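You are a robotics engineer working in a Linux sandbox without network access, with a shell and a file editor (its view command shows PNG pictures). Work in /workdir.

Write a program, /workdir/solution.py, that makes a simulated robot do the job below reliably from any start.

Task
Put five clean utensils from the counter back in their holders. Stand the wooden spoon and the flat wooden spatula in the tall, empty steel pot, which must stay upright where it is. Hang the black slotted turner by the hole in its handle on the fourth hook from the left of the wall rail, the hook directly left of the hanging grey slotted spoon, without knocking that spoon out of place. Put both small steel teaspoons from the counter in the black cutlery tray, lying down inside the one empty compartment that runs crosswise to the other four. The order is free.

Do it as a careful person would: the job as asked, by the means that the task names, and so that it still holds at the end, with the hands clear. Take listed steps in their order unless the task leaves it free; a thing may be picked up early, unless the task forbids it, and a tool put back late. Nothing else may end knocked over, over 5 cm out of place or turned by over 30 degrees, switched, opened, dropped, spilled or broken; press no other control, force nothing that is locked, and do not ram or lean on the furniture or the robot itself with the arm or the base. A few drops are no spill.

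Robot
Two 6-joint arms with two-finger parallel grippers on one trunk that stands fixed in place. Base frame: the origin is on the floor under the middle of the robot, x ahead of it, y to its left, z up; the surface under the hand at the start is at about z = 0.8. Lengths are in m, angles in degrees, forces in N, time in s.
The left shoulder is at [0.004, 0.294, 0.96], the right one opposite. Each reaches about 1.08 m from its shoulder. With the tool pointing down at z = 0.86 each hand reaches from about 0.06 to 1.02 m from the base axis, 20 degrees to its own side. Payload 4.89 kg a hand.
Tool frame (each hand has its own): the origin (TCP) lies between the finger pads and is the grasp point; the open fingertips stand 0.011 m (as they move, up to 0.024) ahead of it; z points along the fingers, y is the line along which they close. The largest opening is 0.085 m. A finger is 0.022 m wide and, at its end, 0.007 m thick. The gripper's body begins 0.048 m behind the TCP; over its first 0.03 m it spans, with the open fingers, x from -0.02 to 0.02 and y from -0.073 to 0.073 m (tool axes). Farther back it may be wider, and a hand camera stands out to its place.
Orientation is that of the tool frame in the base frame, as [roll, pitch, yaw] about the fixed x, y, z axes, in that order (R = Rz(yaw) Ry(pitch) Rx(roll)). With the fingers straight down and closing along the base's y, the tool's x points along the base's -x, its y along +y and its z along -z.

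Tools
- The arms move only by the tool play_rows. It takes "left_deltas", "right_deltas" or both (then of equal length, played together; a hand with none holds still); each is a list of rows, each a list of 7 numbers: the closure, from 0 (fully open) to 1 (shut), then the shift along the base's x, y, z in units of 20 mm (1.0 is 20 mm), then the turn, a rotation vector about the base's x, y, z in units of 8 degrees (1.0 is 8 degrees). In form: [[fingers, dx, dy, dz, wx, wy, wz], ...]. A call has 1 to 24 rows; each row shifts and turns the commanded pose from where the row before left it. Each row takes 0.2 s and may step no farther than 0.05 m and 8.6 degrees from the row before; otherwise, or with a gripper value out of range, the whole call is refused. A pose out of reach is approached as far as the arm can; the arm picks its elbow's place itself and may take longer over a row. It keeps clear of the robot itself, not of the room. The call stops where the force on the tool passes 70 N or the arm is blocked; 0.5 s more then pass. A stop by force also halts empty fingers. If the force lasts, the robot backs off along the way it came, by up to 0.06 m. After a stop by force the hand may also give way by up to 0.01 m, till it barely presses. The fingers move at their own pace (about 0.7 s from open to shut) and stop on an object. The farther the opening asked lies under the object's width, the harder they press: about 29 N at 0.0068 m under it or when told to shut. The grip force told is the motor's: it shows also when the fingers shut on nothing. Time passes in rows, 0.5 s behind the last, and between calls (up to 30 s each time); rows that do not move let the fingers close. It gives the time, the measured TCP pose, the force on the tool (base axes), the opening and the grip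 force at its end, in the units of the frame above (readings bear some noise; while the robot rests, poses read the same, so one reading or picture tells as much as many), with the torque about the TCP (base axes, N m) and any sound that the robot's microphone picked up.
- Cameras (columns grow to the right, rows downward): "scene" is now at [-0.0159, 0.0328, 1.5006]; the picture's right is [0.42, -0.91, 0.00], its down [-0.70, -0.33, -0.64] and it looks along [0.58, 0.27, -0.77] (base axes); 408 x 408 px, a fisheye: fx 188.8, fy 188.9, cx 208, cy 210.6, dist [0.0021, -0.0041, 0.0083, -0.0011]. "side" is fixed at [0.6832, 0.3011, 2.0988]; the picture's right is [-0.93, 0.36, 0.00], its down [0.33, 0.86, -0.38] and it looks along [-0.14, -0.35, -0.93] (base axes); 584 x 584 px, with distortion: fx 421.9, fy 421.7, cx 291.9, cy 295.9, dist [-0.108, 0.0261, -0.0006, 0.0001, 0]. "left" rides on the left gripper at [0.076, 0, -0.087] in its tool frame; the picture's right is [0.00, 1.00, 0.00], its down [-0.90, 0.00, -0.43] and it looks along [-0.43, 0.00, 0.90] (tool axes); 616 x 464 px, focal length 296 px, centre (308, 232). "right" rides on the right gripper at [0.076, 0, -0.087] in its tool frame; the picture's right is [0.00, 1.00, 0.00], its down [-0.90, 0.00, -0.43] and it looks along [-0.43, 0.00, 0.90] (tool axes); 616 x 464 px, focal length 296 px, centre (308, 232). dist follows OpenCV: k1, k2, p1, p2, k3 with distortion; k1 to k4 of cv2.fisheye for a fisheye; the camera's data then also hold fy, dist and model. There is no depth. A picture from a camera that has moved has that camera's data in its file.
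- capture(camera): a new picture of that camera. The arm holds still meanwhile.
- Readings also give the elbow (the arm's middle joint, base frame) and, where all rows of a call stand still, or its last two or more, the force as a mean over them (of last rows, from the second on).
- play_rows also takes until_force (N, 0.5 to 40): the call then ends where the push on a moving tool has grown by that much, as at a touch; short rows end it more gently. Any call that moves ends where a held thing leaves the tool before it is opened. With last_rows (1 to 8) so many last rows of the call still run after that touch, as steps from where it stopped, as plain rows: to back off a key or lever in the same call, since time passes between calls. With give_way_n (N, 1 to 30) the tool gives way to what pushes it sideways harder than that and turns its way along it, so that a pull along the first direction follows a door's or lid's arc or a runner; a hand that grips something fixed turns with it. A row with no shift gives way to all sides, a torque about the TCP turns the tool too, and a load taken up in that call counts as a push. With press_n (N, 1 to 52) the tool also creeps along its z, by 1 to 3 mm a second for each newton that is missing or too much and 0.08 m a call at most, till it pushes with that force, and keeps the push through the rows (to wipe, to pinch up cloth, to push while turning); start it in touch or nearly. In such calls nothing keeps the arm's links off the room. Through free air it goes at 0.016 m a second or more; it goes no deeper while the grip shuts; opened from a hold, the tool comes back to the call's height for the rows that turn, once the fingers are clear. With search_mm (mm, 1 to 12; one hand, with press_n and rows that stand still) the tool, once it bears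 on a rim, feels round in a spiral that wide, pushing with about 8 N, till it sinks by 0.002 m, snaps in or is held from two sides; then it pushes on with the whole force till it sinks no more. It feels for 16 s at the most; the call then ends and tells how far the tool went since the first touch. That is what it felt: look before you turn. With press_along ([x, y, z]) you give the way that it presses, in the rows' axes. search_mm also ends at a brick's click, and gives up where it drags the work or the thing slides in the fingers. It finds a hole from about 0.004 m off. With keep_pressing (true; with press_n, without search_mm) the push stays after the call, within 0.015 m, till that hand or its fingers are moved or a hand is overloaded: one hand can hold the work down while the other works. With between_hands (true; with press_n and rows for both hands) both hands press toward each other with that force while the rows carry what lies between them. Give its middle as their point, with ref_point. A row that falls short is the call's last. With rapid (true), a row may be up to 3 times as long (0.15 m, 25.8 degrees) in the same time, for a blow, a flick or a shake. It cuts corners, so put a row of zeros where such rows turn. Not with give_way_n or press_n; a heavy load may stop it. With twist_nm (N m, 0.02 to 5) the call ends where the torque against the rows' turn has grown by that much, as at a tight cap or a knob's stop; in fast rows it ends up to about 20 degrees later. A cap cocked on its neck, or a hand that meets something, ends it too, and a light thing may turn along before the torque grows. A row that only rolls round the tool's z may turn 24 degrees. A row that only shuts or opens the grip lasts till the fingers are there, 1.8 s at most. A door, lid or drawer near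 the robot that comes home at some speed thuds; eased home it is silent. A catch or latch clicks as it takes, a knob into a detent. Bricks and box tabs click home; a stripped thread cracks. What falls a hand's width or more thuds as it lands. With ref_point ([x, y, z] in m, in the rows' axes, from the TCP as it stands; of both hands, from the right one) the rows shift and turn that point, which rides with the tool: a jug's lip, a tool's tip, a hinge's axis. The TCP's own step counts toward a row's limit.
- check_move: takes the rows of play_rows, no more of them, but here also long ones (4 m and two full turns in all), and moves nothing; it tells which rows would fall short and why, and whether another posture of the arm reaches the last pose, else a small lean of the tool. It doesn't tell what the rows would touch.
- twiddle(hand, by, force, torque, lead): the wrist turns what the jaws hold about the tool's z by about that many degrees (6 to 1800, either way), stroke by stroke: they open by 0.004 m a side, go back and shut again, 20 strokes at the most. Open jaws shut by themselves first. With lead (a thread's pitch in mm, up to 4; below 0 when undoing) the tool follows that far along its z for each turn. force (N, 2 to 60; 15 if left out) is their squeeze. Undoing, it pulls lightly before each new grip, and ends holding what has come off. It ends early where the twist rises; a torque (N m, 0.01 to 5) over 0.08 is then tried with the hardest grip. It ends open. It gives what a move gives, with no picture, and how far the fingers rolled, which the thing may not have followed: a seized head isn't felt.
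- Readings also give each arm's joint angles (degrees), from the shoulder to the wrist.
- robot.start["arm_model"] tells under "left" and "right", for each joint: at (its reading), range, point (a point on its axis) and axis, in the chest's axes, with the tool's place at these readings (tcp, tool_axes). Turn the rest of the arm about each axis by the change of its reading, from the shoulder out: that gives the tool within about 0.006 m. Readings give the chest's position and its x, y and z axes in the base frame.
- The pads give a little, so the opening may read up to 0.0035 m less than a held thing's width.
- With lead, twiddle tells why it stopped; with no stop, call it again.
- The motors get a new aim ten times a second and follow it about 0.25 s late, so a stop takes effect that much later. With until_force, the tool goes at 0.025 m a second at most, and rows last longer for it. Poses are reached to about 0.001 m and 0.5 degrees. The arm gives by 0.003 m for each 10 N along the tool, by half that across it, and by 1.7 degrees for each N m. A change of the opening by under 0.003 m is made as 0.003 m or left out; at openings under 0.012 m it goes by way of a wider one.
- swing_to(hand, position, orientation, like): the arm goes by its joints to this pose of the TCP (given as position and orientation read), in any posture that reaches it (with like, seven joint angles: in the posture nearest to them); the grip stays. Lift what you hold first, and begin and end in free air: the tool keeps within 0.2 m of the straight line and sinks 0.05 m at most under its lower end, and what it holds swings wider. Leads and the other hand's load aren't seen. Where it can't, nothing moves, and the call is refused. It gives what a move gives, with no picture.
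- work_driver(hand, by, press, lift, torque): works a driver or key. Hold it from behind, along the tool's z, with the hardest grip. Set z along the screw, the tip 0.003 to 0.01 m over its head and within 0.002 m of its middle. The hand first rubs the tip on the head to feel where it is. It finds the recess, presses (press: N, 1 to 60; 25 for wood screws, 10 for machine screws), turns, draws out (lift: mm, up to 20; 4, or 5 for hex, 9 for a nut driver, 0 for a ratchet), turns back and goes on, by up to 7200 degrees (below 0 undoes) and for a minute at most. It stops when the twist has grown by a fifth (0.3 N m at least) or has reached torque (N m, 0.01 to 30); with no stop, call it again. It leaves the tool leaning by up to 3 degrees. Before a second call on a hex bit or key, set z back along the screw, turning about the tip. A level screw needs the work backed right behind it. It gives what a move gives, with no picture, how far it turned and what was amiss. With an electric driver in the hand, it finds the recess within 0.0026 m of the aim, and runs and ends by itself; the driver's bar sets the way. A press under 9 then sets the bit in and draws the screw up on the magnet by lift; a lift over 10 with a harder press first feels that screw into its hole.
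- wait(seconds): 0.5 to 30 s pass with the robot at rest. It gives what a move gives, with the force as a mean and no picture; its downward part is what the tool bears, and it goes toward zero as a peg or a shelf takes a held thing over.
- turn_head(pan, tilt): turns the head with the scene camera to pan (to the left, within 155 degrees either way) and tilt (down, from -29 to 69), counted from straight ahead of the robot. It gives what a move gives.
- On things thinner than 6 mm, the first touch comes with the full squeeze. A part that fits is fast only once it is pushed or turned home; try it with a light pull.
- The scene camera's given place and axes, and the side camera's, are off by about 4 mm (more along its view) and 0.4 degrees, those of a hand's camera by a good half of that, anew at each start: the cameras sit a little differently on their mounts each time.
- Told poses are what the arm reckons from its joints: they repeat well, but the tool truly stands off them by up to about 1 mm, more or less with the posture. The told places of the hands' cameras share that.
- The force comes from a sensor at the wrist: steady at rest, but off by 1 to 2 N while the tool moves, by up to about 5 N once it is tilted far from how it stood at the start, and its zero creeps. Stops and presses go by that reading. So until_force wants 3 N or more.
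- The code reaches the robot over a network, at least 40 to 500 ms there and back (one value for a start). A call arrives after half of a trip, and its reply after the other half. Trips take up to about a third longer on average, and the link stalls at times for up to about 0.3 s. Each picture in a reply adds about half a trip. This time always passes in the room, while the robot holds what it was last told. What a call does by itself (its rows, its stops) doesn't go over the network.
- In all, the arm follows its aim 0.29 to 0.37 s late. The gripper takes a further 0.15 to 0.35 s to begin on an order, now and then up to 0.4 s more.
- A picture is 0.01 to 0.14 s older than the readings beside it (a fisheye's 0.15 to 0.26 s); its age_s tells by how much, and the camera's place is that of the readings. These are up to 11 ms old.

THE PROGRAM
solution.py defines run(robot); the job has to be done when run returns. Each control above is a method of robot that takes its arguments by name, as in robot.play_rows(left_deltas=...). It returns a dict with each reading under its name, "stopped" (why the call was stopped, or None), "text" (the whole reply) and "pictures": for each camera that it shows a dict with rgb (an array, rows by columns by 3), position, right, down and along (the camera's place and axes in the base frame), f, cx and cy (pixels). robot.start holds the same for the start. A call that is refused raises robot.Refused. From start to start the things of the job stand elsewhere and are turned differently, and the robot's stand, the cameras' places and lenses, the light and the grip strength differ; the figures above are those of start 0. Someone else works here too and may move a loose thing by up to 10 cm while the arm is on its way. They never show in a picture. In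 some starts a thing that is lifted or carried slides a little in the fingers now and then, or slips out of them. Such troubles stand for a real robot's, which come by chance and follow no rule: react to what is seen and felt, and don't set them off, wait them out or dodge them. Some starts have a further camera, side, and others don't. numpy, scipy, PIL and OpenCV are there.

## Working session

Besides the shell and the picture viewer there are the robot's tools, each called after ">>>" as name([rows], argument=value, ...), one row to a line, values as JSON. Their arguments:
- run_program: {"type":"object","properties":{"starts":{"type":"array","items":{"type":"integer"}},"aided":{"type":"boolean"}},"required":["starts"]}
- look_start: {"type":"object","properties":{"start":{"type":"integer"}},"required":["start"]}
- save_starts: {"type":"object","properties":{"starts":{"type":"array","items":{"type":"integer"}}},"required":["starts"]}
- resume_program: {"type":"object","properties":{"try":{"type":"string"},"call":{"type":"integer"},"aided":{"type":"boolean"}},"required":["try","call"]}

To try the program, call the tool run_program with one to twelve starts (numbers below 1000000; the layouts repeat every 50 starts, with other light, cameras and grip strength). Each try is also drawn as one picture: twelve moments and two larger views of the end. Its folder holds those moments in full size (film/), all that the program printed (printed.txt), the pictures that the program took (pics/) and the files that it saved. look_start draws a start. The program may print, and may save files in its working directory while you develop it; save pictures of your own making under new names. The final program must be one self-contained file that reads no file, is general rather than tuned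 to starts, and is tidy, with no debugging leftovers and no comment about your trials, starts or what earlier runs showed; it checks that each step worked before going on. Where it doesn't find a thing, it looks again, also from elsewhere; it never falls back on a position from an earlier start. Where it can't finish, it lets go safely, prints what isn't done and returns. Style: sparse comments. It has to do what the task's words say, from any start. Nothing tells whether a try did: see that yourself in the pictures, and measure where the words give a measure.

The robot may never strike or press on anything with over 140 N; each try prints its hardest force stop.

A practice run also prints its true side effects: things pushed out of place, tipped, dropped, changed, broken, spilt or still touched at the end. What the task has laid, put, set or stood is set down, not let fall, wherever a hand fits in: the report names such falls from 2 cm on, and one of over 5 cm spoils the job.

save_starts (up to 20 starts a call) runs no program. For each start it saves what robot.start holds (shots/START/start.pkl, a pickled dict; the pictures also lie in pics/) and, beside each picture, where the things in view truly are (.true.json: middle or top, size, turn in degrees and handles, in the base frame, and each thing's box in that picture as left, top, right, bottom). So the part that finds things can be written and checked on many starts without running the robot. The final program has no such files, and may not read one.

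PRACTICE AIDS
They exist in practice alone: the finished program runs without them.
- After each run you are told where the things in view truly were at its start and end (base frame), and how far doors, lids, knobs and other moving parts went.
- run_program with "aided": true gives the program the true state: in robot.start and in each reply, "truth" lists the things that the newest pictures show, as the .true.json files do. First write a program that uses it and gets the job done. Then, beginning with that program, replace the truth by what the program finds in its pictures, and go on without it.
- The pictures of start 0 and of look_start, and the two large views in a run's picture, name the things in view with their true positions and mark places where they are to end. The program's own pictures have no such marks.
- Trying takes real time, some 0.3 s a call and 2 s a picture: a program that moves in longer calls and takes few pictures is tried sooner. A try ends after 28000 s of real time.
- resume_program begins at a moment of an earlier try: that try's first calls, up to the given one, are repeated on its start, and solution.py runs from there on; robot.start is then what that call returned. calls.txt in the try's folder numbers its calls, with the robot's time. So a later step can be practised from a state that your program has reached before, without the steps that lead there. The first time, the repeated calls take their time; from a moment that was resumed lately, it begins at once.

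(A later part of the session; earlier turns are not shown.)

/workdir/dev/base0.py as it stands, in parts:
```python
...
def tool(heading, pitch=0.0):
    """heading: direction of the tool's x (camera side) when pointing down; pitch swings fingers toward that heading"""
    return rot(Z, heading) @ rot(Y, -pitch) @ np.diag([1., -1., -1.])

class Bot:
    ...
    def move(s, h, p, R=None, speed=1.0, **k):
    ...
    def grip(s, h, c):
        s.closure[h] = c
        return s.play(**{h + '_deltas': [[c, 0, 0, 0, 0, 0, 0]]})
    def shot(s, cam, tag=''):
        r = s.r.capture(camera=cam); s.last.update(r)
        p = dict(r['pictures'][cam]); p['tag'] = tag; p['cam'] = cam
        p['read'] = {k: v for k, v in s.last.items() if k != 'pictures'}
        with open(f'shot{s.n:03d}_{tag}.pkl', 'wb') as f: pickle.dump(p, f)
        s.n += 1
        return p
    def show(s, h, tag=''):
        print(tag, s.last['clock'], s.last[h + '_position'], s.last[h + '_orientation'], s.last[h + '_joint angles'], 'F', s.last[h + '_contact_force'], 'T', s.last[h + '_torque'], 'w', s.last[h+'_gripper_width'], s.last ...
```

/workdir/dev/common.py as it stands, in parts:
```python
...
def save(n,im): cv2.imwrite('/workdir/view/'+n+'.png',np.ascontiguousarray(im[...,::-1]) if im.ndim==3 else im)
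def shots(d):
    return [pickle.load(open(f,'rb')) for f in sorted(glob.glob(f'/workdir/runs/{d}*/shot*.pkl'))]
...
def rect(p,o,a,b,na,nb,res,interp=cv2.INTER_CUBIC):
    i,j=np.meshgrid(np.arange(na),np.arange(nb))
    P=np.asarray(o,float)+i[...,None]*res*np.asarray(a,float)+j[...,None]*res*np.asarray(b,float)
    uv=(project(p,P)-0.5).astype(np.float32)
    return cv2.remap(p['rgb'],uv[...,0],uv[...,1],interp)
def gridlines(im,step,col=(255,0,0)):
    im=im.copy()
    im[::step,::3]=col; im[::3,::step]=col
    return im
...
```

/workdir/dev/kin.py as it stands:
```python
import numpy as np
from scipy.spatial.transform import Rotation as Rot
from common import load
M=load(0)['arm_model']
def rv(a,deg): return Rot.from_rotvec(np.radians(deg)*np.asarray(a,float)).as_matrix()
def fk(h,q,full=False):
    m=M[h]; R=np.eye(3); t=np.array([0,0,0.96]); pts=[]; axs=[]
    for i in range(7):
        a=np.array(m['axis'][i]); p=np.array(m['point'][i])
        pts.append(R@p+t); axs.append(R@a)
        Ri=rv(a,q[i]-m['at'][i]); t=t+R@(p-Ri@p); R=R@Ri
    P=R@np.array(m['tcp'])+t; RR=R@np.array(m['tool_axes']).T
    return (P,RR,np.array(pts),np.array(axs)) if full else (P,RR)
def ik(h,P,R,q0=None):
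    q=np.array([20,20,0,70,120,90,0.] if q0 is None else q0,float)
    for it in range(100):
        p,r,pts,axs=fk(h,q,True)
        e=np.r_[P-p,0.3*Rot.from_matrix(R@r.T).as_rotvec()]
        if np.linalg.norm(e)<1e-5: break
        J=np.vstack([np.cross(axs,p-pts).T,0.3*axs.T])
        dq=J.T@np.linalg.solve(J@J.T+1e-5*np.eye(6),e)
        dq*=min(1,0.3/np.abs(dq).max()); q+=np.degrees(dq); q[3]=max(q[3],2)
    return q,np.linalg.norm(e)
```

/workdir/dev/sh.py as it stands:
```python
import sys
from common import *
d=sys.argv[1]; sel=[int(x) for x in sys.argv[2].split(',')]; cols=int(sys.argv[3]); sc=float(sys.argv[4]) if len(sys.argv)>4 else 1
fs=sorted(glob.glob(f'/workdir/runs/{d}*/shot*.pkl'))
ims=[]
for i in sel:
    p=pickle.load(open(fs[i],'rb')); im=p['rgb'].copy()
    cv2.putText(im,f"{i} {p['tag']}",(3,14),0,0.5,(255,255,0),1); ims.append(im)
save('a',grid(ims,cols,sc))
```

```bash
cd /workdir
cat dev/base0.py - > solution.py <<'E'

def run(robot):
    b = Bot(robot)
    b.move('left', [0.40, 0.35, 1.2], tool(180)); 
    b.move('right', [0.45, -0.12, 1.1], tool(180)); b.show('right')
    b.move('left', [0.40, 0.2, 1.17], tool(90, -65)); b.show('left')
    b.move('left', [0.42, 0.1, 1.14], tool(90, -65)); b.show('left')
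    b.shot('left', 'grip_side')
    b.move('right', [0.45, -0.12, 1.1], tool(90)); b.show('right')
    b.shot('left', 'grip_cam')
    b.grip('right', 0.78); b.show('right')
    b.shot('left', 'grip_cam')
    b.shot('right', 'own')
    b.grip('right', 1.0); b.show('right')
    b.shot('left', 'grip_cam')
    b.shot('right', 'own')
    b.grip('right', 0.0)
    b.move('left', [0.40, 0.35, 1.2], tool(180)); 
    b.move('right', [0.45, -0.2, 1.1], tool(180)); b.show('right')
    b.move('right', [0.65, -0.17, 0.97], tool(90, 35)); b.show('right')
    b.shot('right', 'x')
    b.move('right', [0.65, -0.12, 0.97], tool(180)); b.show('right')
    b.move('right', [0.65, -0.07, 0.9], tool(270, -20)); b.show('right')
    b.shot('right', 'tur_side')
    b.move('right', [0.65, -0.05, 0.86], tool(270, -35)); b.show('right')
    b.shot('right', 'tur_side')
    b.move('right', [0.65, -0.07, 1.0], tool(270, -20))
    b.move('right', [0.45, -0.3, 1.15], tool(180))
    b.move('left', [0.53, 0.197, 1.05], tool(180, 20)); b.shot('left', 'pot')
    b.move('left', [0.46, 0.197, 1.0], tool(180, -20)); b.shot('left', 'pot')
    b.move('left', [0.40, 0.30, 0.95], tool(135, -35)); b.shot('left', 'pot')
    b.move('left', [0.40, 0.30, 1.05], tool(180, 0))
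    b.move('left', [0.30, 0.12, 1.0], tool(180, 20)); b.shot('left', 'wood')
    b.move('left', [0.28, 0.22, 0.87], tool(90, -20)); b.shot('left', 'wood')
    b.move('left', [0.40, 0.30, 1.05], tool(180, 0))
    b.move('left', [0.663, 0.15, 1.0], tool(180, 0))
    b.move('left', [0.663, 0.15, 0.87], tool(90, 0)); b.shot('left', 'tea')
    b.move('left', [0.663, 0.15, 1.0], tool(180, 0))
E
```

```text
(no output)
```

>>> run_program(starts=[0], aided=true)

```text
start 0: the program ran to its end; ended at 67 s after 41 calls; force stops 0; side effects: none; picture: runs/004_start0/film.png
truly, at the start (base frame, m): wooden spoon middle [0.32, 0.12, 0.808], turned -90.0 degrees; oil pot top [0.511, 0.197, 0.804], turned -5.0 degrees; wooden spatula middle [0.24, 0.12, 0.806], turned -90.0 degrees; turner middle [0.54, -0.01, 0.81], turned -180.0 degrees; fourth utensil rail hook top [0.887, -0.057, 1.405], turned -90.0 degrees; teaspoon middle [0.663, 0.157, 0.807], turned 89.0 degrees; cutlery tray top [0.39, -0.092, 0.804], turned 0.0 degrees; teaspoon middle [0.584, -0.215, 0.807], turned -100.0 degrees; slotted spoon middle [0.888, -0.15, 1.247], turned 173.0 degrees
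truly, at the end (base frame, m): wooden spoon middle [0.32, 0.12, 0.808], turned -90.0 degrees; oil pot top [0.511, 0.197, 0.804], turned -5.0 degrees; wooden spatula middle [0.24, 0.12, 0.806], turned -90.0 degrees; turner middle [0.54, -0.01, 0.81], turned -180.0 degrees; fourth utensil rail hook top [0.887, -0.057, 1.405], turned -90.0 degrees; teaspoon middle [0.663, 0.157, 0.807], turned 89.0 degrees; cutlery tray top [0.39, -0.092, 0.804], turned 0.0 degrees; teaspoon middle [0.584, -0.215, 0.807], turned -100.0 degrees; slotted spoon middle [0.888, -0.15, 1.247], turned 173.0 degrees; marinated drumstick middle [0.769, 0.185, 0.826], turned -87.0 degrees; steel pot for used oil middle [0.511, 0.197, 0.858], turned -5.0 degrees; marinated drumstick middle [0.812, 0.186, 0.824], turned 94.0 degrees; marinade bowl middle [0.814, 0.187, 0.832], turned -88.0 degrees; marinated drumstick middle [0.866, 0.189, 0.824], turned -85.0 degrees; egg middle [0.797, -0.034, 0.824], turned 140.0 degrees; egg middle [0.84, -0.015, 0.824], turned 40.0 degrees
truly, parts that move: right burner knob turns from 0 (shut) to 170 (open) degrees: -0 at the start, -0 to -0 on the way, -0 at the end; kitchen scale tare button slides from 0 (shut) to 2 (open) mm: -0 at the start, -0 to -0 on the way, -0 at the end; top right unit drawer slides from 0 (shut) to 595 (open) mm: 0 at the start, 0 to 0 on the way, 0 at the end
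 4.7 [0.4499, -0.1191, 1.0997] [180.0, 0.0, 180.0] [21.9, -2.1, 0.0, 98.4, 96.2, 90.0, 21.9] F [-0.6, 0.1, -0.2] T [-0.03, -0.08, 0.0] w 0.0851 0.0
 8.2 [0.4006, 0.2005, 1.1692] [-179.9, 65.2, 90.2] [-23.3, -21.4, 0.0, 114.4, 52.6, 33.4, -135.5] F [-0.7, -1.4, -1.0] T [0.01, -0.08, 0.09] w 0.0851 0.0
 9.4 [0.4203, 0.0993, 1.14] [-179.9, 64.6, 89.8] [-5.1, -17.2, 0.0, 122.4, 93.8, 25.9, -102.5] F [-0.6, -1.5, -1.4] T [-0.04, -0.07, 0.06] w 0.0851 0.0
 12.5 [0.4499, -0.1211, 1.1] [180.0, 0.0, 89.9] [21.7, -2.3, 0.0, 98.6, 96.3, 90.0, 111.8] F [-0.2, -0.2, 0.2] T [0.03, -0.02, 0.02] w 0.0851 0.1
 14.4 [0.4503, -0.1212, 1.0998] [180.0, 0.0, 90.0] [21.6, -2.3, 0.0, 98.6, 96.3, 90.0, 111.7] F [0.0, -0.6, -0.1] T [0.09, 0.0, 0.02] w 0.0185 0.0
 15.8 [0.4503, -0.1212, 1.0998] [180.0, 0.0, 90.0] [21.6, -2.3, 0.0, 98.6, 96.3, 90.0, 111.7] F [0.3, -0.2, -0.3] T [0.04, 0.04, 0.02] w 0.0 23.5
 24.3 [0.45, -0.2004, 1.0998] [179.8, -0.3, -179.9] [11.8, -8.4, 0.0, 104.0, 95.3, 89.8, 11.7] F [-0.2, 0.3, 0.4] T [-0.05, -0.01, 0.01] w 0.0847 0.0
 27.3 [0.6506, -0.1702, 0.9707] [-179.6, -34.8, 89.9] [-2.2, 19.7, 0.0, 98.9, 116.7, 55.2, 87.2] F [1.0, 1.0, 0.0] T [-0.13, 0.09, 0.09] w 0.0847 0.1
 30.4 [0.6506, -0.1197, 0.9691] [179.9, 0.0, -179.8] [15.2, 25.1, 0.0, 84.9, 110.1, 89.9, 15.0] F [0.5, 0.0, -0.3] T [0.0, 0.06, -0.01] w 0.0847 0.2
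 33.4 [0.6499, -0.0704, 0.8995] [-179.9, 19.7, -90.0] [12.5, 28.8, 0.0, 94.1, 127.5, 70.8, -76.7] F [0.8, 0.1, 0.9] T [-0.05, 0.11, 0.06] w 0.0847 0.0
 34.7 [0.6506, -0.05, 0.8597] [179.9, 35.1, -90.1] [9.1, 33.5, 0.0, 99.6, 139.3, 55.4, -78.9] F [0.7, 1.3, 0.5] T [-0.21, 0.04, 0.1] w 0.0847 0.0
```

```bash
cd /workdir; python3 dev/sh.py 004 0,2,3,5,7,8 3; cp view/a.png view/b.png;  python3 dev/sh.py 004 9,10,11,12,13,14 3
```

```text
(no output)
```

View /workdir/view/b.png

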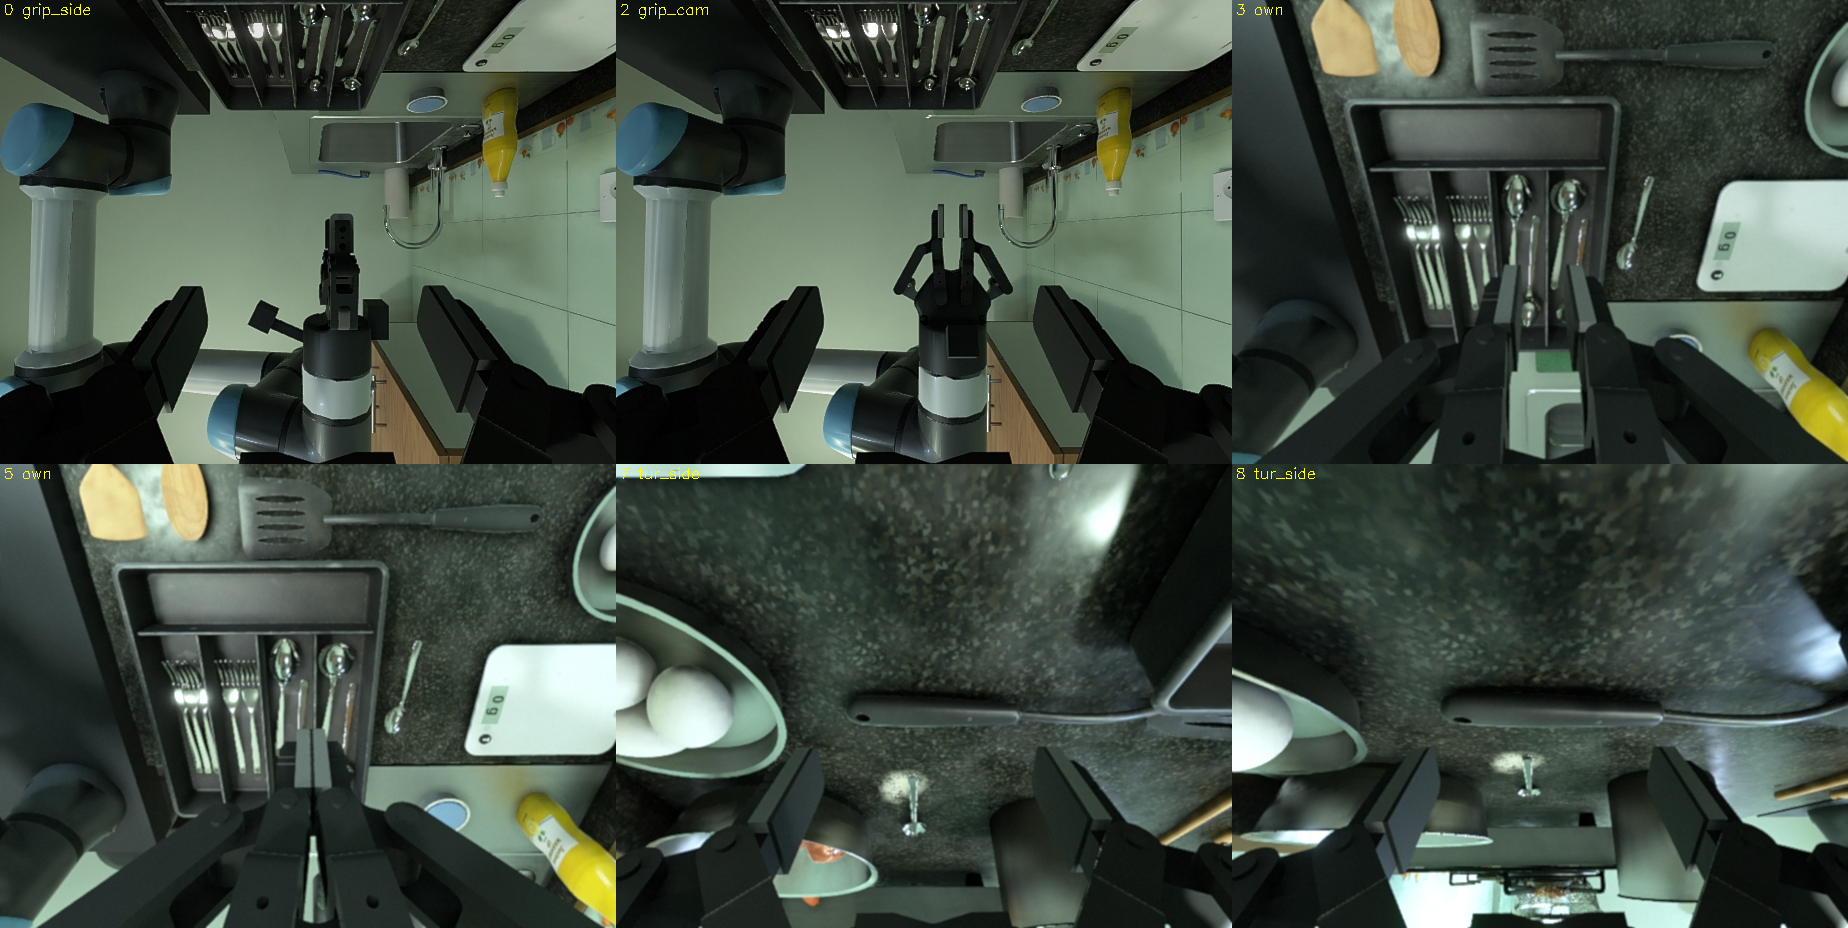

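View /workdir/view/a.png

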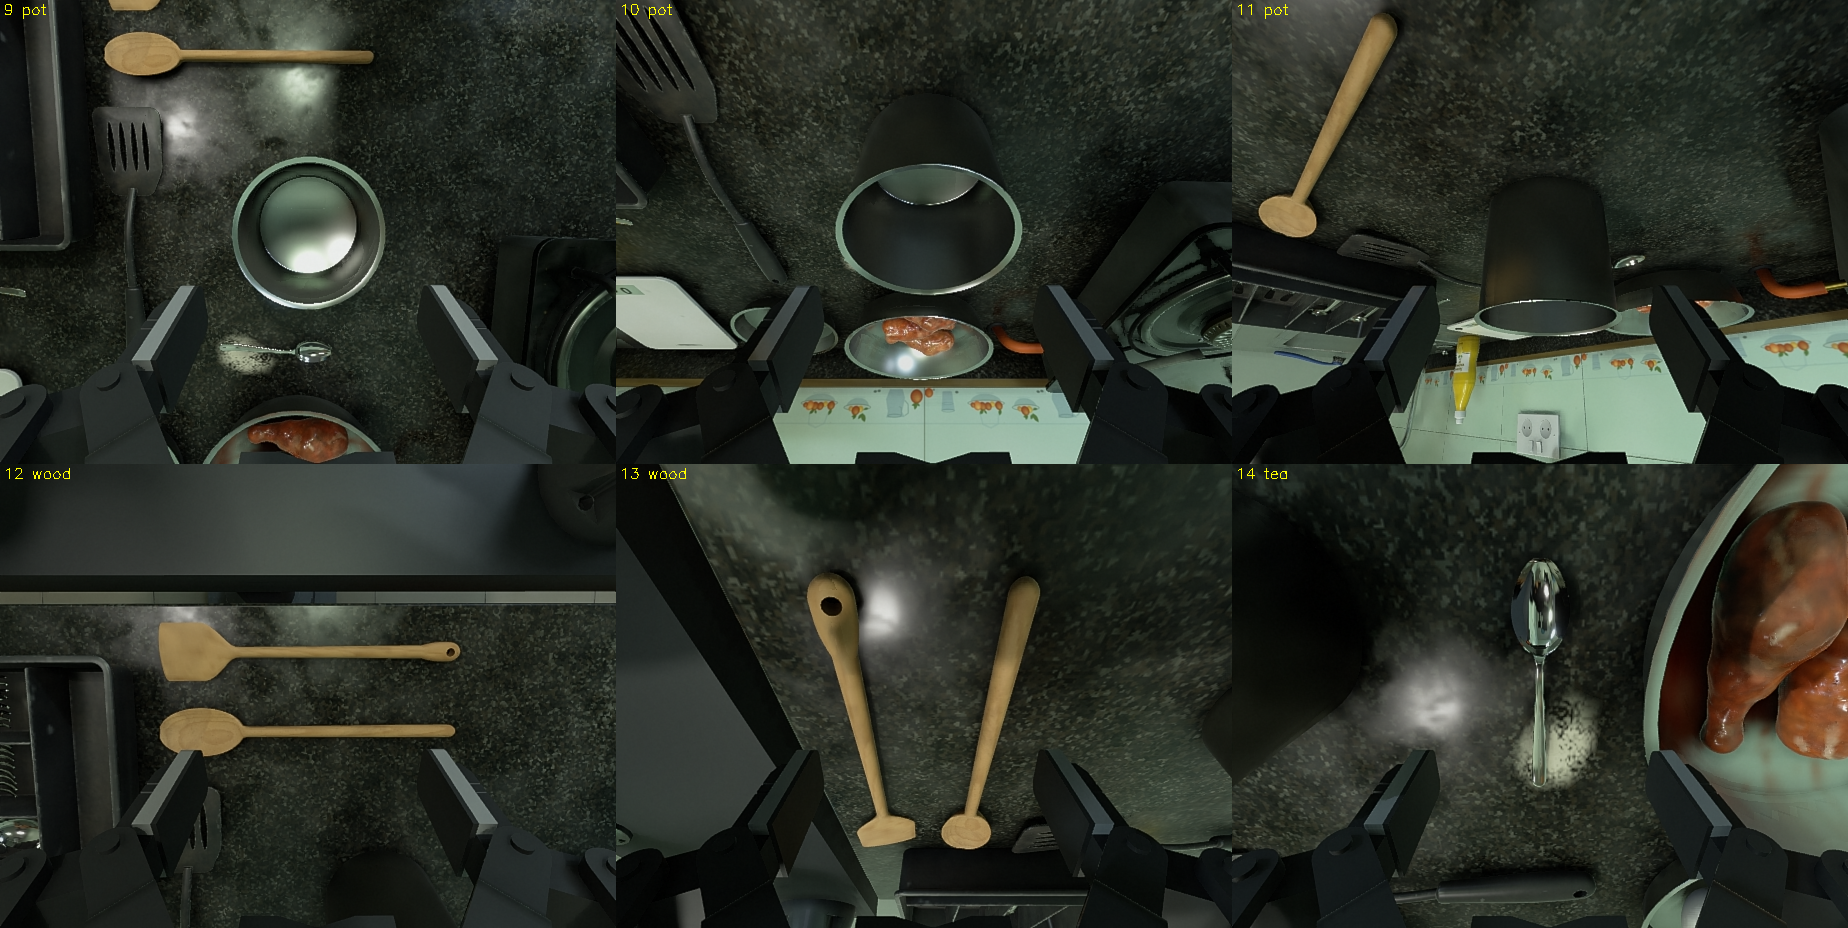

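```bash
cd /workdir/dev; cat > t4.py <<'E'
from common import *
S=shots('004'); T=shots('003')
def g(im,gam=0.6): return (255*(im/255.)**gam).astype(np.uint8)
r=0.00025
ims=[]
ims.append(gridlines(g(rect(S[8],[0.36,-0.01,0.84],[1,0,0],[0,0,-1],1440,240,r)),40))
ims.append(gridlines(g(rect(T[4],[0.36,0.02,0.812],[1,0,0],[0,-1,0],1440,240,r)),40))
ims.append(gridlines(g(rect(T[5],[0.36,0.02,0.812],[1,0,0],[0,-1,0],1440,240,r)),40))
ims.append(gridlines(g(rect(S[3],[0.36,0.02,0.812],[1,0,0],[0,-1,0],1440,240,r)),40))
a=np.vstack(ims)
b=gridlines(g(rect(S[0],[0.33,-0.12,1.26],[1,0,0],[0,0,-1],480,400,0.0005)),20)
c=gridlines(g(rect(S[2],[0.33,-0.121,1.26],[1,0,0],[0,0,-1],480,400,0.0005)),20)
d=gridlines(g(rect(S[4],[0.33,-0.121,1.26],[1,0,0],[0,0,-1],480,400,0.0005)),20)
save('a',np.vstack([a,np.hstack([b,c,d])]))
E
python3 t4.py
```

```text
(no output)
```

View /workdir/view/a.png

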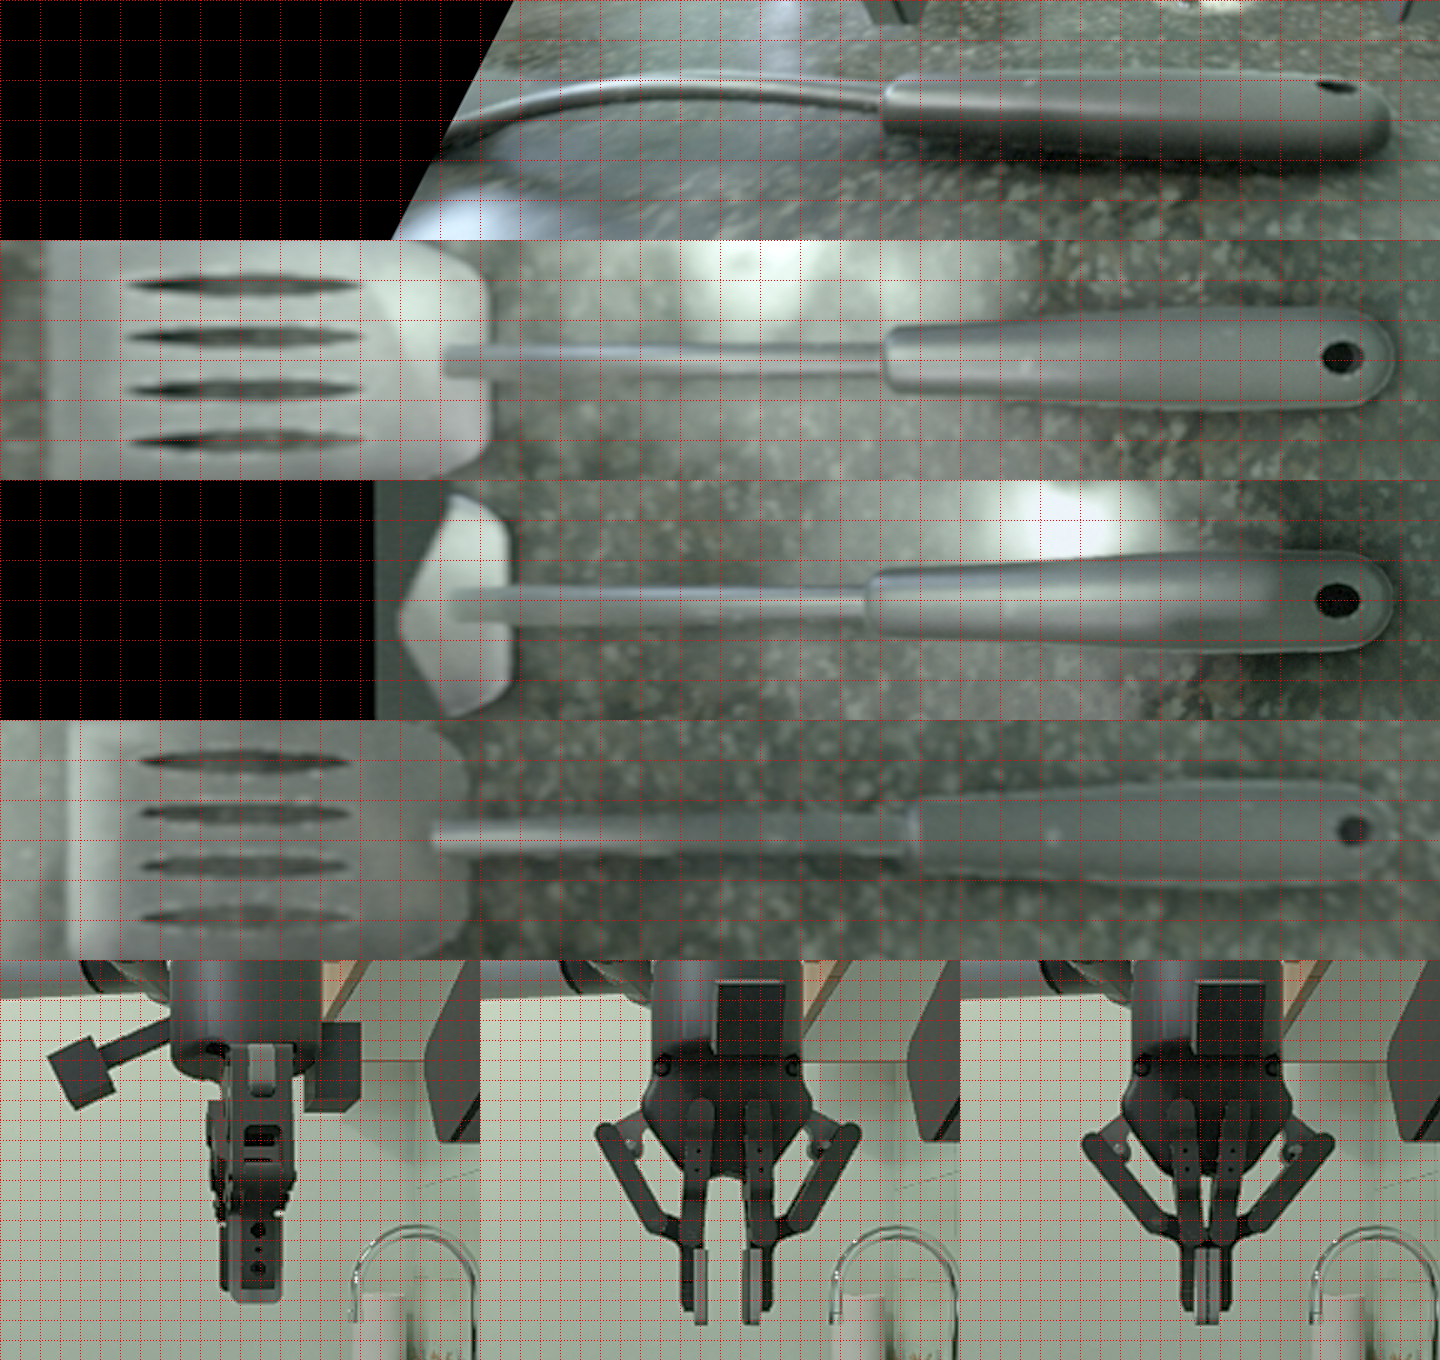

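```bash
cd /workdir
cat > dev/base1.py <<'E'
import numpy as np, cv2, pickle, time
from scipy.spatial.transform import Rotation as Rot
X, Y, Z = np.eye(3)
def rot(axis, deg):
    return Rot.from_rotvec(np.radians(deg) * np.asarray(axis, float) / np.linalg.norm(axis)).as_matrix()
def tool(heading, pitch=0.0):
    return rot(Z, heading) @ rot(Y, -pitch) @ np.diag([1., -1., -1.])
def unit(v): return np.asarray(v,float)/np.linalg.norm(v)
def cam_pose(eye, target, top):
    a = unit(np.subtract(target, eye)); up = unit(top - a * (a @ top))
    c, s = 0.9025, 0.4308
    x = c * up - s * a; z = s * up + c * a
    R = np.column_stack([x, np.cross(z, x), z])
    return np.asarray(eye) - R @ [0.076, 0, -0.087], R

class Bot:
    def __init__(s, robot, closure=None):
        s.r = robot; s.last = dict(robot.start); s.closure = closure or {'left': 0., 'right': 0.}; s.n = 0
        s.aim = {h: s.pose(h) for h in ('left', 'right')}
    def pose(s, h):
        return np.array(s.last[h + '_position']), Rot.from_euler('xyz', s.last[h + '_orientation'], degrees=True).as_matrix()
    def poses(s, h, poses, **k):
        for i in range(0, len(poses), 24):
            rows = []; p0, R0 = s.aim[h]
            for p, R in poses[i:i + 24]:
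                rows.append([float(x) for x in (s.closure[h], *((p - p0) / 0.02), *(Rot.from_matrix(R @ R0.T).as_rotvec(degrees=True) / 8))]); p0, R0 = p, R
            r = s.r.play_rows(**{h + '_deltas': rows}, **k); s.last.update(r)
            s.aim[h] = p0, R0
            p, R = s.pose(h)
            if r['stopped'] or np.linalg.norm(p - p0) > 0.006 or Rot.from_matrix(R @ R0.T).magnitude() > 0.04:
                print('STOP', r['stopped'], np.round(p - p0, 4)); s.aim[h] = p, R
                break
        return r
    def move(s, h, p, R=None, speed=1.0, **k):
        p0, R0 = s.aim[h]
        R = R0 if R is None else R
        d = np.asarray(p) - p0; w = Rot.from_matrix(R @ R0.T).as_rotvec(degrees=True)
        n = int(np.ceil(max(np.linalg.norm(d) / 0.045, np.linalg.norm(w) / 8.0, 1e-6) / speed))
        ts = list(np.arange(1, n + 1) / n) + ([] if k else [1, 1])
        return s.poses(h, [(p0 + d * t, Rot.from_rotvec(w * t, degrees=True).as_matrix() @ R0) for t in ts], **k)
    def grip(s, h, c):
        s.closure[h] = c
        return s.poses(h, [s.aim[h]])
    def wait(s, t=0.5):
        s.last.update(s.r.wait(seconds=t))
    def shot(s, cam, tag=''):
        r = s.r.capture(camera=cam); s.last.update(r)
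        p = dict(r['pictures'][cam]); p['tag'] = tag; p['cam'] = cam
        p['read'] = {k: v for k, v in s.last.items() if k != 'pictures'}
        with open(f'shot{s.n:03d}_{tag}.pkl', 'wb') as f: pickle.dump(p, f)
        s.n += 1
        return p
    def show(s, h, tag=''):
        print(tag, s.last['clock'], s.last[h + '_position'], s.last[h + '_orientation'], np.round(s.last[h + '_joint angles']).astype(int), 'F', s.last[h + '_contact_force'], 'T', s.last[h + '_torque'], 'w', s.last[h+'_gripper_width'], s.last[h+'_gripper_force'])
    def true(s, name):
        return [t for t in s.last['truth']['things'] if t['name'] == name] if isinstance(s.last['truth'], dict) else [t for t in s.last['truth'] if t['name'] == name]
E
cat dev/base1.py - > solution.py <<'E'

def run(robot):
    b = Bot(robot)
    b.move('left', [0.40, 0.35, 1.2], tool(180))
    gam = 15
    R = tool(180, -gam)
    b.grip('right', 0.55)
    tip = np.array([0.6905 - 0.09, -0.01, 0.8])
    b.move('right', tip + [0, 0, 0.12] - R[:, 2] * 0.023, R); b.show('right')
    b.move('right', tip + [0, 0, 0.012] - R[:, 2] * 0.023, R); b.show('right')
    b.shot('right', 'pre')
    r = b.move('right', tip + [0, 0, -0.003] - R[:, 2] * 0.023, R, speed=0.05, until_force=3); b.show('right'); print(r['text'][:300])
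    b.move('right', b.aim['right'][0] + [0, 0, 0.0015]); b.show('right')
    b.grip('right', 1.0); b.show('right'); b.wait(); b.show('right')
    b.shot('right', 'gripped')
    b.move('right', b.aim['right'][0] + [0, 0, 0.1], speed=0.4); b.show('right')
    b.shot('right', 'lifted'); print(b.true('turner'))
    b.move('right', [0.6, -0.06, 1.15], speed=0.6); b.show('right')
    b.move('left', *cam_pose([0.66, 0.2, 1.14], [0.66, -0.06, 1.13], -Z)); b.show('left')
    b.move('left', *cam_pose([0.69, 0.09, 1.132], [0.69, -0.06, 1.132], -Z)); b.show('left')
    b.shot('left', 'side')
    b.move('left', *cam_pose([0.66, 0.3, 1.24], [0.66, -0.06, 1.24], -Z)); b.show('left')
    beta = 60
    R = tool(180, -(90 - beta + gam)); u = np.array([np.sin(np.radians(beta)), 0, np.cos(np.radians(beta))])
    b.move('right', np.array([0.84, -0.057, 1.44]) - 0.09 * u - 0.018 * R[:, 2], R, speed=0.6); b.show('right')
    b.shot('right', 'hover')
    b.move('left', *cam_pose([0.78, 0.13, 1.41], [0.87, -0.057, 1.41], -Z)); b.show('left')
    b.shot('left', 'hover'); print(b.true('turner'))
E
```

```text
(no output)
```

>>> run_program(starts=[0], aided=true)

```text
start 0: the program ran to its end; ended at 34 s after 21 calls; force stops 0; side effects: turner is still touched; picture: runs/005_start0/film.png
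truly, at the start (base frame, m): wooden spoon middle [0.32, 0.12, 0.808], turned -90.0 degrees; oil pot top [0.511, 0.197, 0.804], turned -5.0 degrees; wooden spatula middle [0.24, 0.12, 0.806], turned -90.0 degrees; turner middle [0.54, -0.01, 0.81], turned -180.0 degrees; fourth utensil rail hook top [0.887, -0.057, 1.405], turned -90.0 degrees; teaspoon middle [0.663, 0.157, 0.807], turned 89.0 degrees; cutlery tray top [0.39, -0.092, 0.804], turned 0.0 degrees; teaspoon middle [0.584, -0.215, 0.807], turned -100.0 degrees; slotted spoon middle [0.888, -0.15, 1.247], turned 173.0 degrees
truly, at the end (base frame, m): wooden spoon middle [0.32, 0.12, 0.808], turned -90.0 degrees; oil pot top [0.511, 0.197, 0.804], turned -5.0 degrees; wooden spatula middle [0.24, 0.12, 0.806], turned -90.0 degrees; turner middle [0.711, -0.055, 1.365], turned 180.0 degrees; fourth utensil rail hook top [0.887, -0.057, 1.405], turned -90.0 degrees; teaspoon middle [0.663, 0.157, 0.807], turned 89.0 degrees; cutlery tray top [0.39, -0.092, 0.804], turned 0.0 degrees; teaspoon middle [0.584, -0.215, 0.807], turned -100.0 degrees; slotted spoon middle [0.888, -0.15, 1.247], turned 173.0 degrees; socket switch middle [0.931, -0.235, 1.067], turned to -7.0 degrees (shut -7.0, open 7.0); second socket switch middle [0.931, -0.265, 1.067], turned to 7.0 degrees (shut -7.0, open 7.0)
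truly, parts that move: right burner knob turns from 0 (shut) to 170 (open) degrees: -0 at the start, -0 to -0 on the way, -0 at the end; top right unit drawer slides from 0 (shut) to 595 (open) mm: 0 at the start, 0 to 0 on the way, 0 at the end; socket switch turns from -7 (shut) to 7 (open) degrees: -7 at the start, -7 to -7 on the way, -7 at the end; second socket switch turns from -7 (shut) to 7 (open) degrees: 7 at the start, 7 to 7 on the way, 7 at the end
9.8 [0.595, -0.011, 0.8338] [180.0, 14.9, 179.9] [ 28  33   0 101 147  97  28] F [0.4, 0.5, -0.3] T [-0.03, 0.05, 0.0] w 0.0381 0.2
STOP stopped in row 6 (right hand): the force on the tool changed by as much as was asked; the commanded pose now lies on the row's line, as far along as the tool got [ 0.0005 -0.0011  0.006 ]
 11.7 [0.595, -0.0111, 0.8252] [180.0, 14.9, 179.9] [ 28  34   0 101 148  97  28] F [-0.1, 0.9, -0.8] T [-0.11, -0.06, -0.02] w 0.0381 0.1
clock: 11.7
left_position: [0.3997, 0.3502, 1.2002]
left_orientation: [180.0, 0.0, 179.9]
left_contact_force: [0.2, 0.0, 0.2]
left_torque: [0.0, 0.01, 0.01]
left_gripper_width: 0.0851
left_gripper_force: 0.1
left_joint angles: [-11.1, -22.4, 0.0, 99.3, 76.9, 89.9, -11.2]
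left_elbow: [-0.0979, 0.3821
 12.9 [0.595, -0.0112, 0.8262] [180.0, 14.9, 179.9] [ 28  34   0 101 148  97  28] F [-0.4, 0.8, -1.0] T [-0.09, -0.08, -0.01] w 0.0381 0.0
 14.3 [0.5949, -0.0113, 0.8266] [180.0, 14.9, 179.9] [ 28  34   0 101 148  97  28] F [0.0, 0.3, 0.1] T [-0.1, -0.01, -0.02] w 0.02 28.7
 15.4 [0.5949, -0.0113, 0.8266] [180.0, 14.9, 179.9] [ 28  34   0 101 148  97  28] F [0.0, 0.2, 0.6] T [-0.09, -0.01, -0.01] w 0.02 28.9
 17.7 [0.5949, -0.011, 0.9263] [180.0, 15.0, 179.9] [ 28  25   0  97 135  97  28] F [1.1, 0.2, -2.6] T [-0.01, 0.06, -0.02] w 0.02 28.8
[{'name': 'turner', 'centre': [0.54, -0.011, 0.909], 'size': [0.327, 0.077, 0.019], 'yaw': 180.0, 'tilt': 0, 'foot_top_z': [0.899, 0.919], 'handles': [[0.645, -0.011, 0.909]]}]
 20.6 [0.601, -0.0595, 1.1502] [180.0, 15.0, 179.9] [ 24  13   0  79 106  96  23] F [0.4, 0.2, -1.9] T [-0.01, 0.0, -0.02] w 0.02 28.9
 24.4 [0.6601, 0.0878, 1.1664] [179.8, 62.1, 89.7] [ -2  16   0  87 100  28 -93] F [-0.6, -1.8, -0.8] T [0.06, -0.07, 0.05] w 0.0851 0.0
 26.1 [0.6903, -0.0209, 1.1629] [179.8, 64.5, 89.8] [  8  25   0  80 121  27 -72] F [-0.9, -2.6, -0.9] T [0.07, -0.09, 0.09] w 0.0851 0.0
 28.4 [0.6601, 0.1893, 1.2712] [179.8, 64.5, 89.8] [ -12   14    0   70   61   28 -116] F [-0.4, -1.7, -0.5] T [0.08, -0.06, 0.03] w 0.0851 0.1
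 31.8 [0.749, -0.0554, 1.4082] [-179.7, 44.8, -179.8] [ 23  27   0  36 106 106  17] F [0.0, 1.1, -3.5] T [-0.07, -0.26, -0.09] w 0.02 29.1
 34.3 [0.8279, 0.0307, 1.4412] [179.9, 64.4, 115.4] [  5  41   0  20 107  39 -36] F [-1.7, -1.3, -0.2] T [0.07, -0.16, 0.23] w 0.0851 0.0
[{'name': 'turner', 'centre': [0.711, -0.055, 1.365], 'size': [0.327, 0.077, 0.019], 'yaw': 180.0, 'tilt': 30, 'foot_top_z': [1.274, 1.456], 'handles': [[0.801, -0.056, 1.418]]}]
```

```bash
cd /workdir; python3 dev/sh.py 005 0,1,2,3,4,5 3
```

```text
(no output)
```

View /workdir/view/a.png

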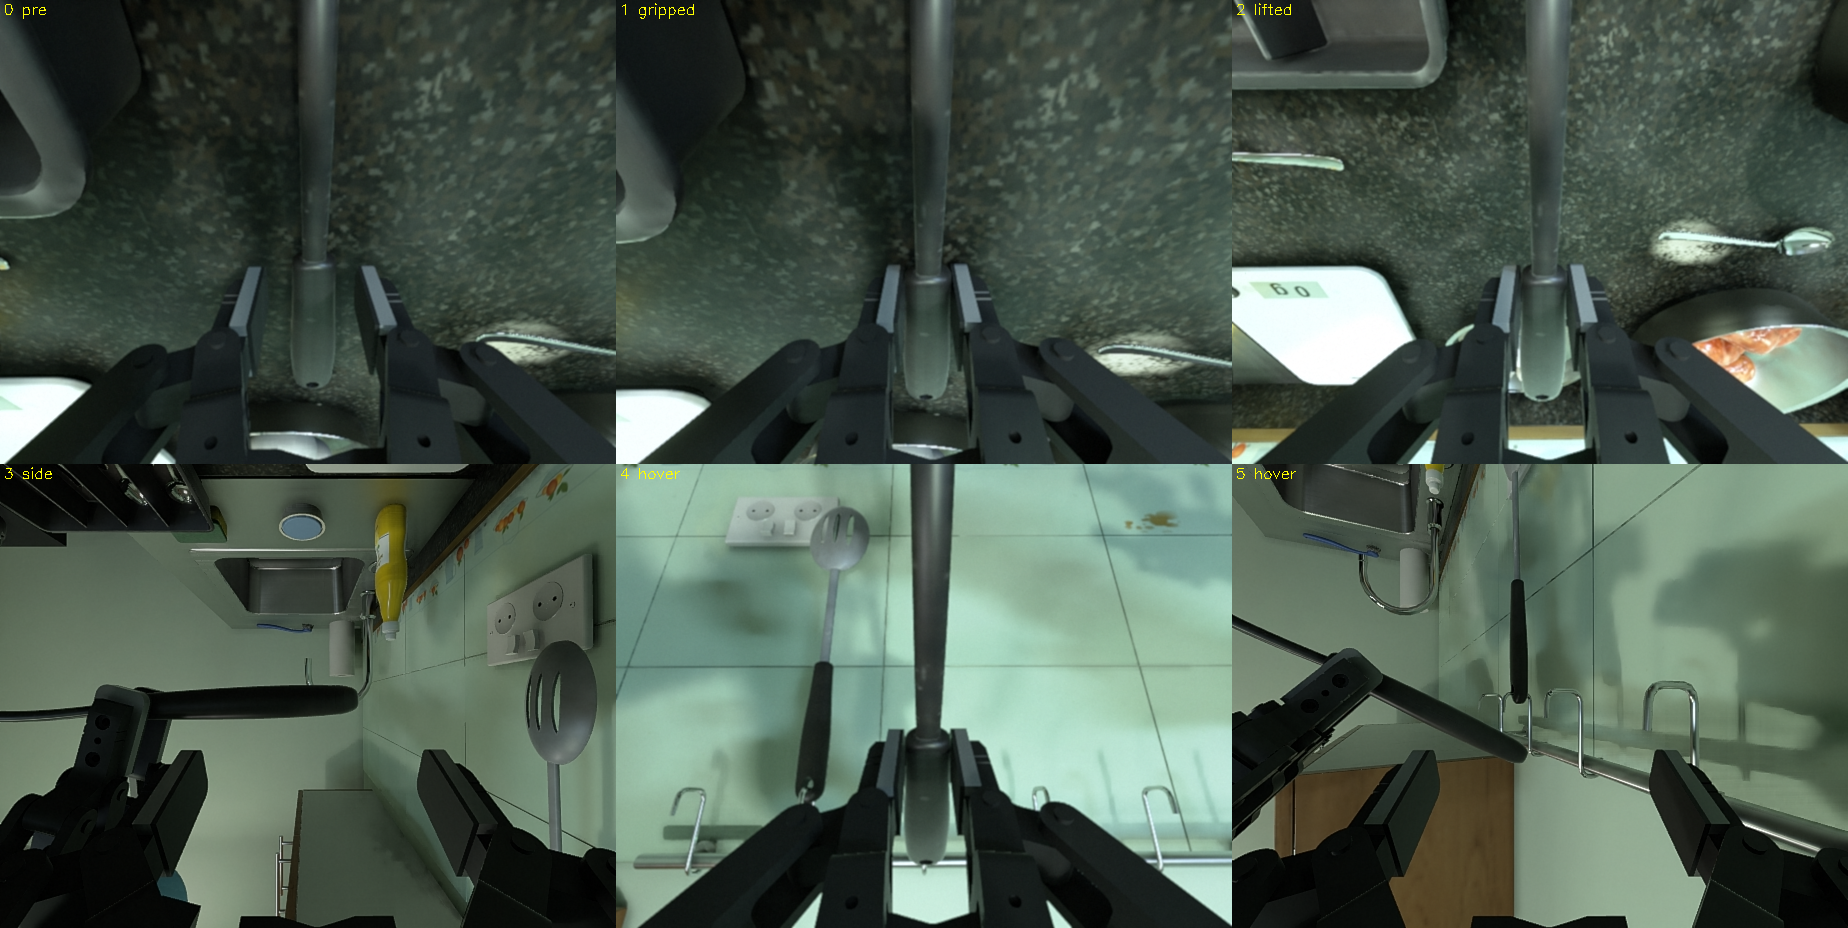

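```bash
cd /workdir/dev; cat > t5.py <<'E'
from common import *
S=shots('005')
def g(im,gam=0.6): return (255*(im/255.)**gam).astype(np.uint8)
r=0.0002
a=gridlines(g(rect(S[3],[0.53,-0.06,1.16],[1,0,0],[0,0,-1],1000,250,r)),50)
b=gridlines(g(rect(S[5],[0.73,-0.057,1.48],[1,0,0],[0,0,-1],1000,500,r)),50)
c=np.hstack([cv2.resize(g(S[k]['rgb'][350:430,260:360]),None,fx=5,fy=5,interpolation=cv2.INTER_CUBIC) for k in (2,4)])
save('a',np.vstack([a,b,c]))
for k in (3,5): print(S[k]['read']['right_position'],S[k]['read']['right_orientation'],S[k]['position'])
E
python3 t5.py
```

```text
[0.6005, -0.0593, 1.1502] [180.0, 15.0, 179.9] [0.6909 0.0897 1.1316]
[0.7491, -0.0557, 1.4081] [-179.7, 44.8, -179.8] [0.7808 0.1305 1.4101]
```

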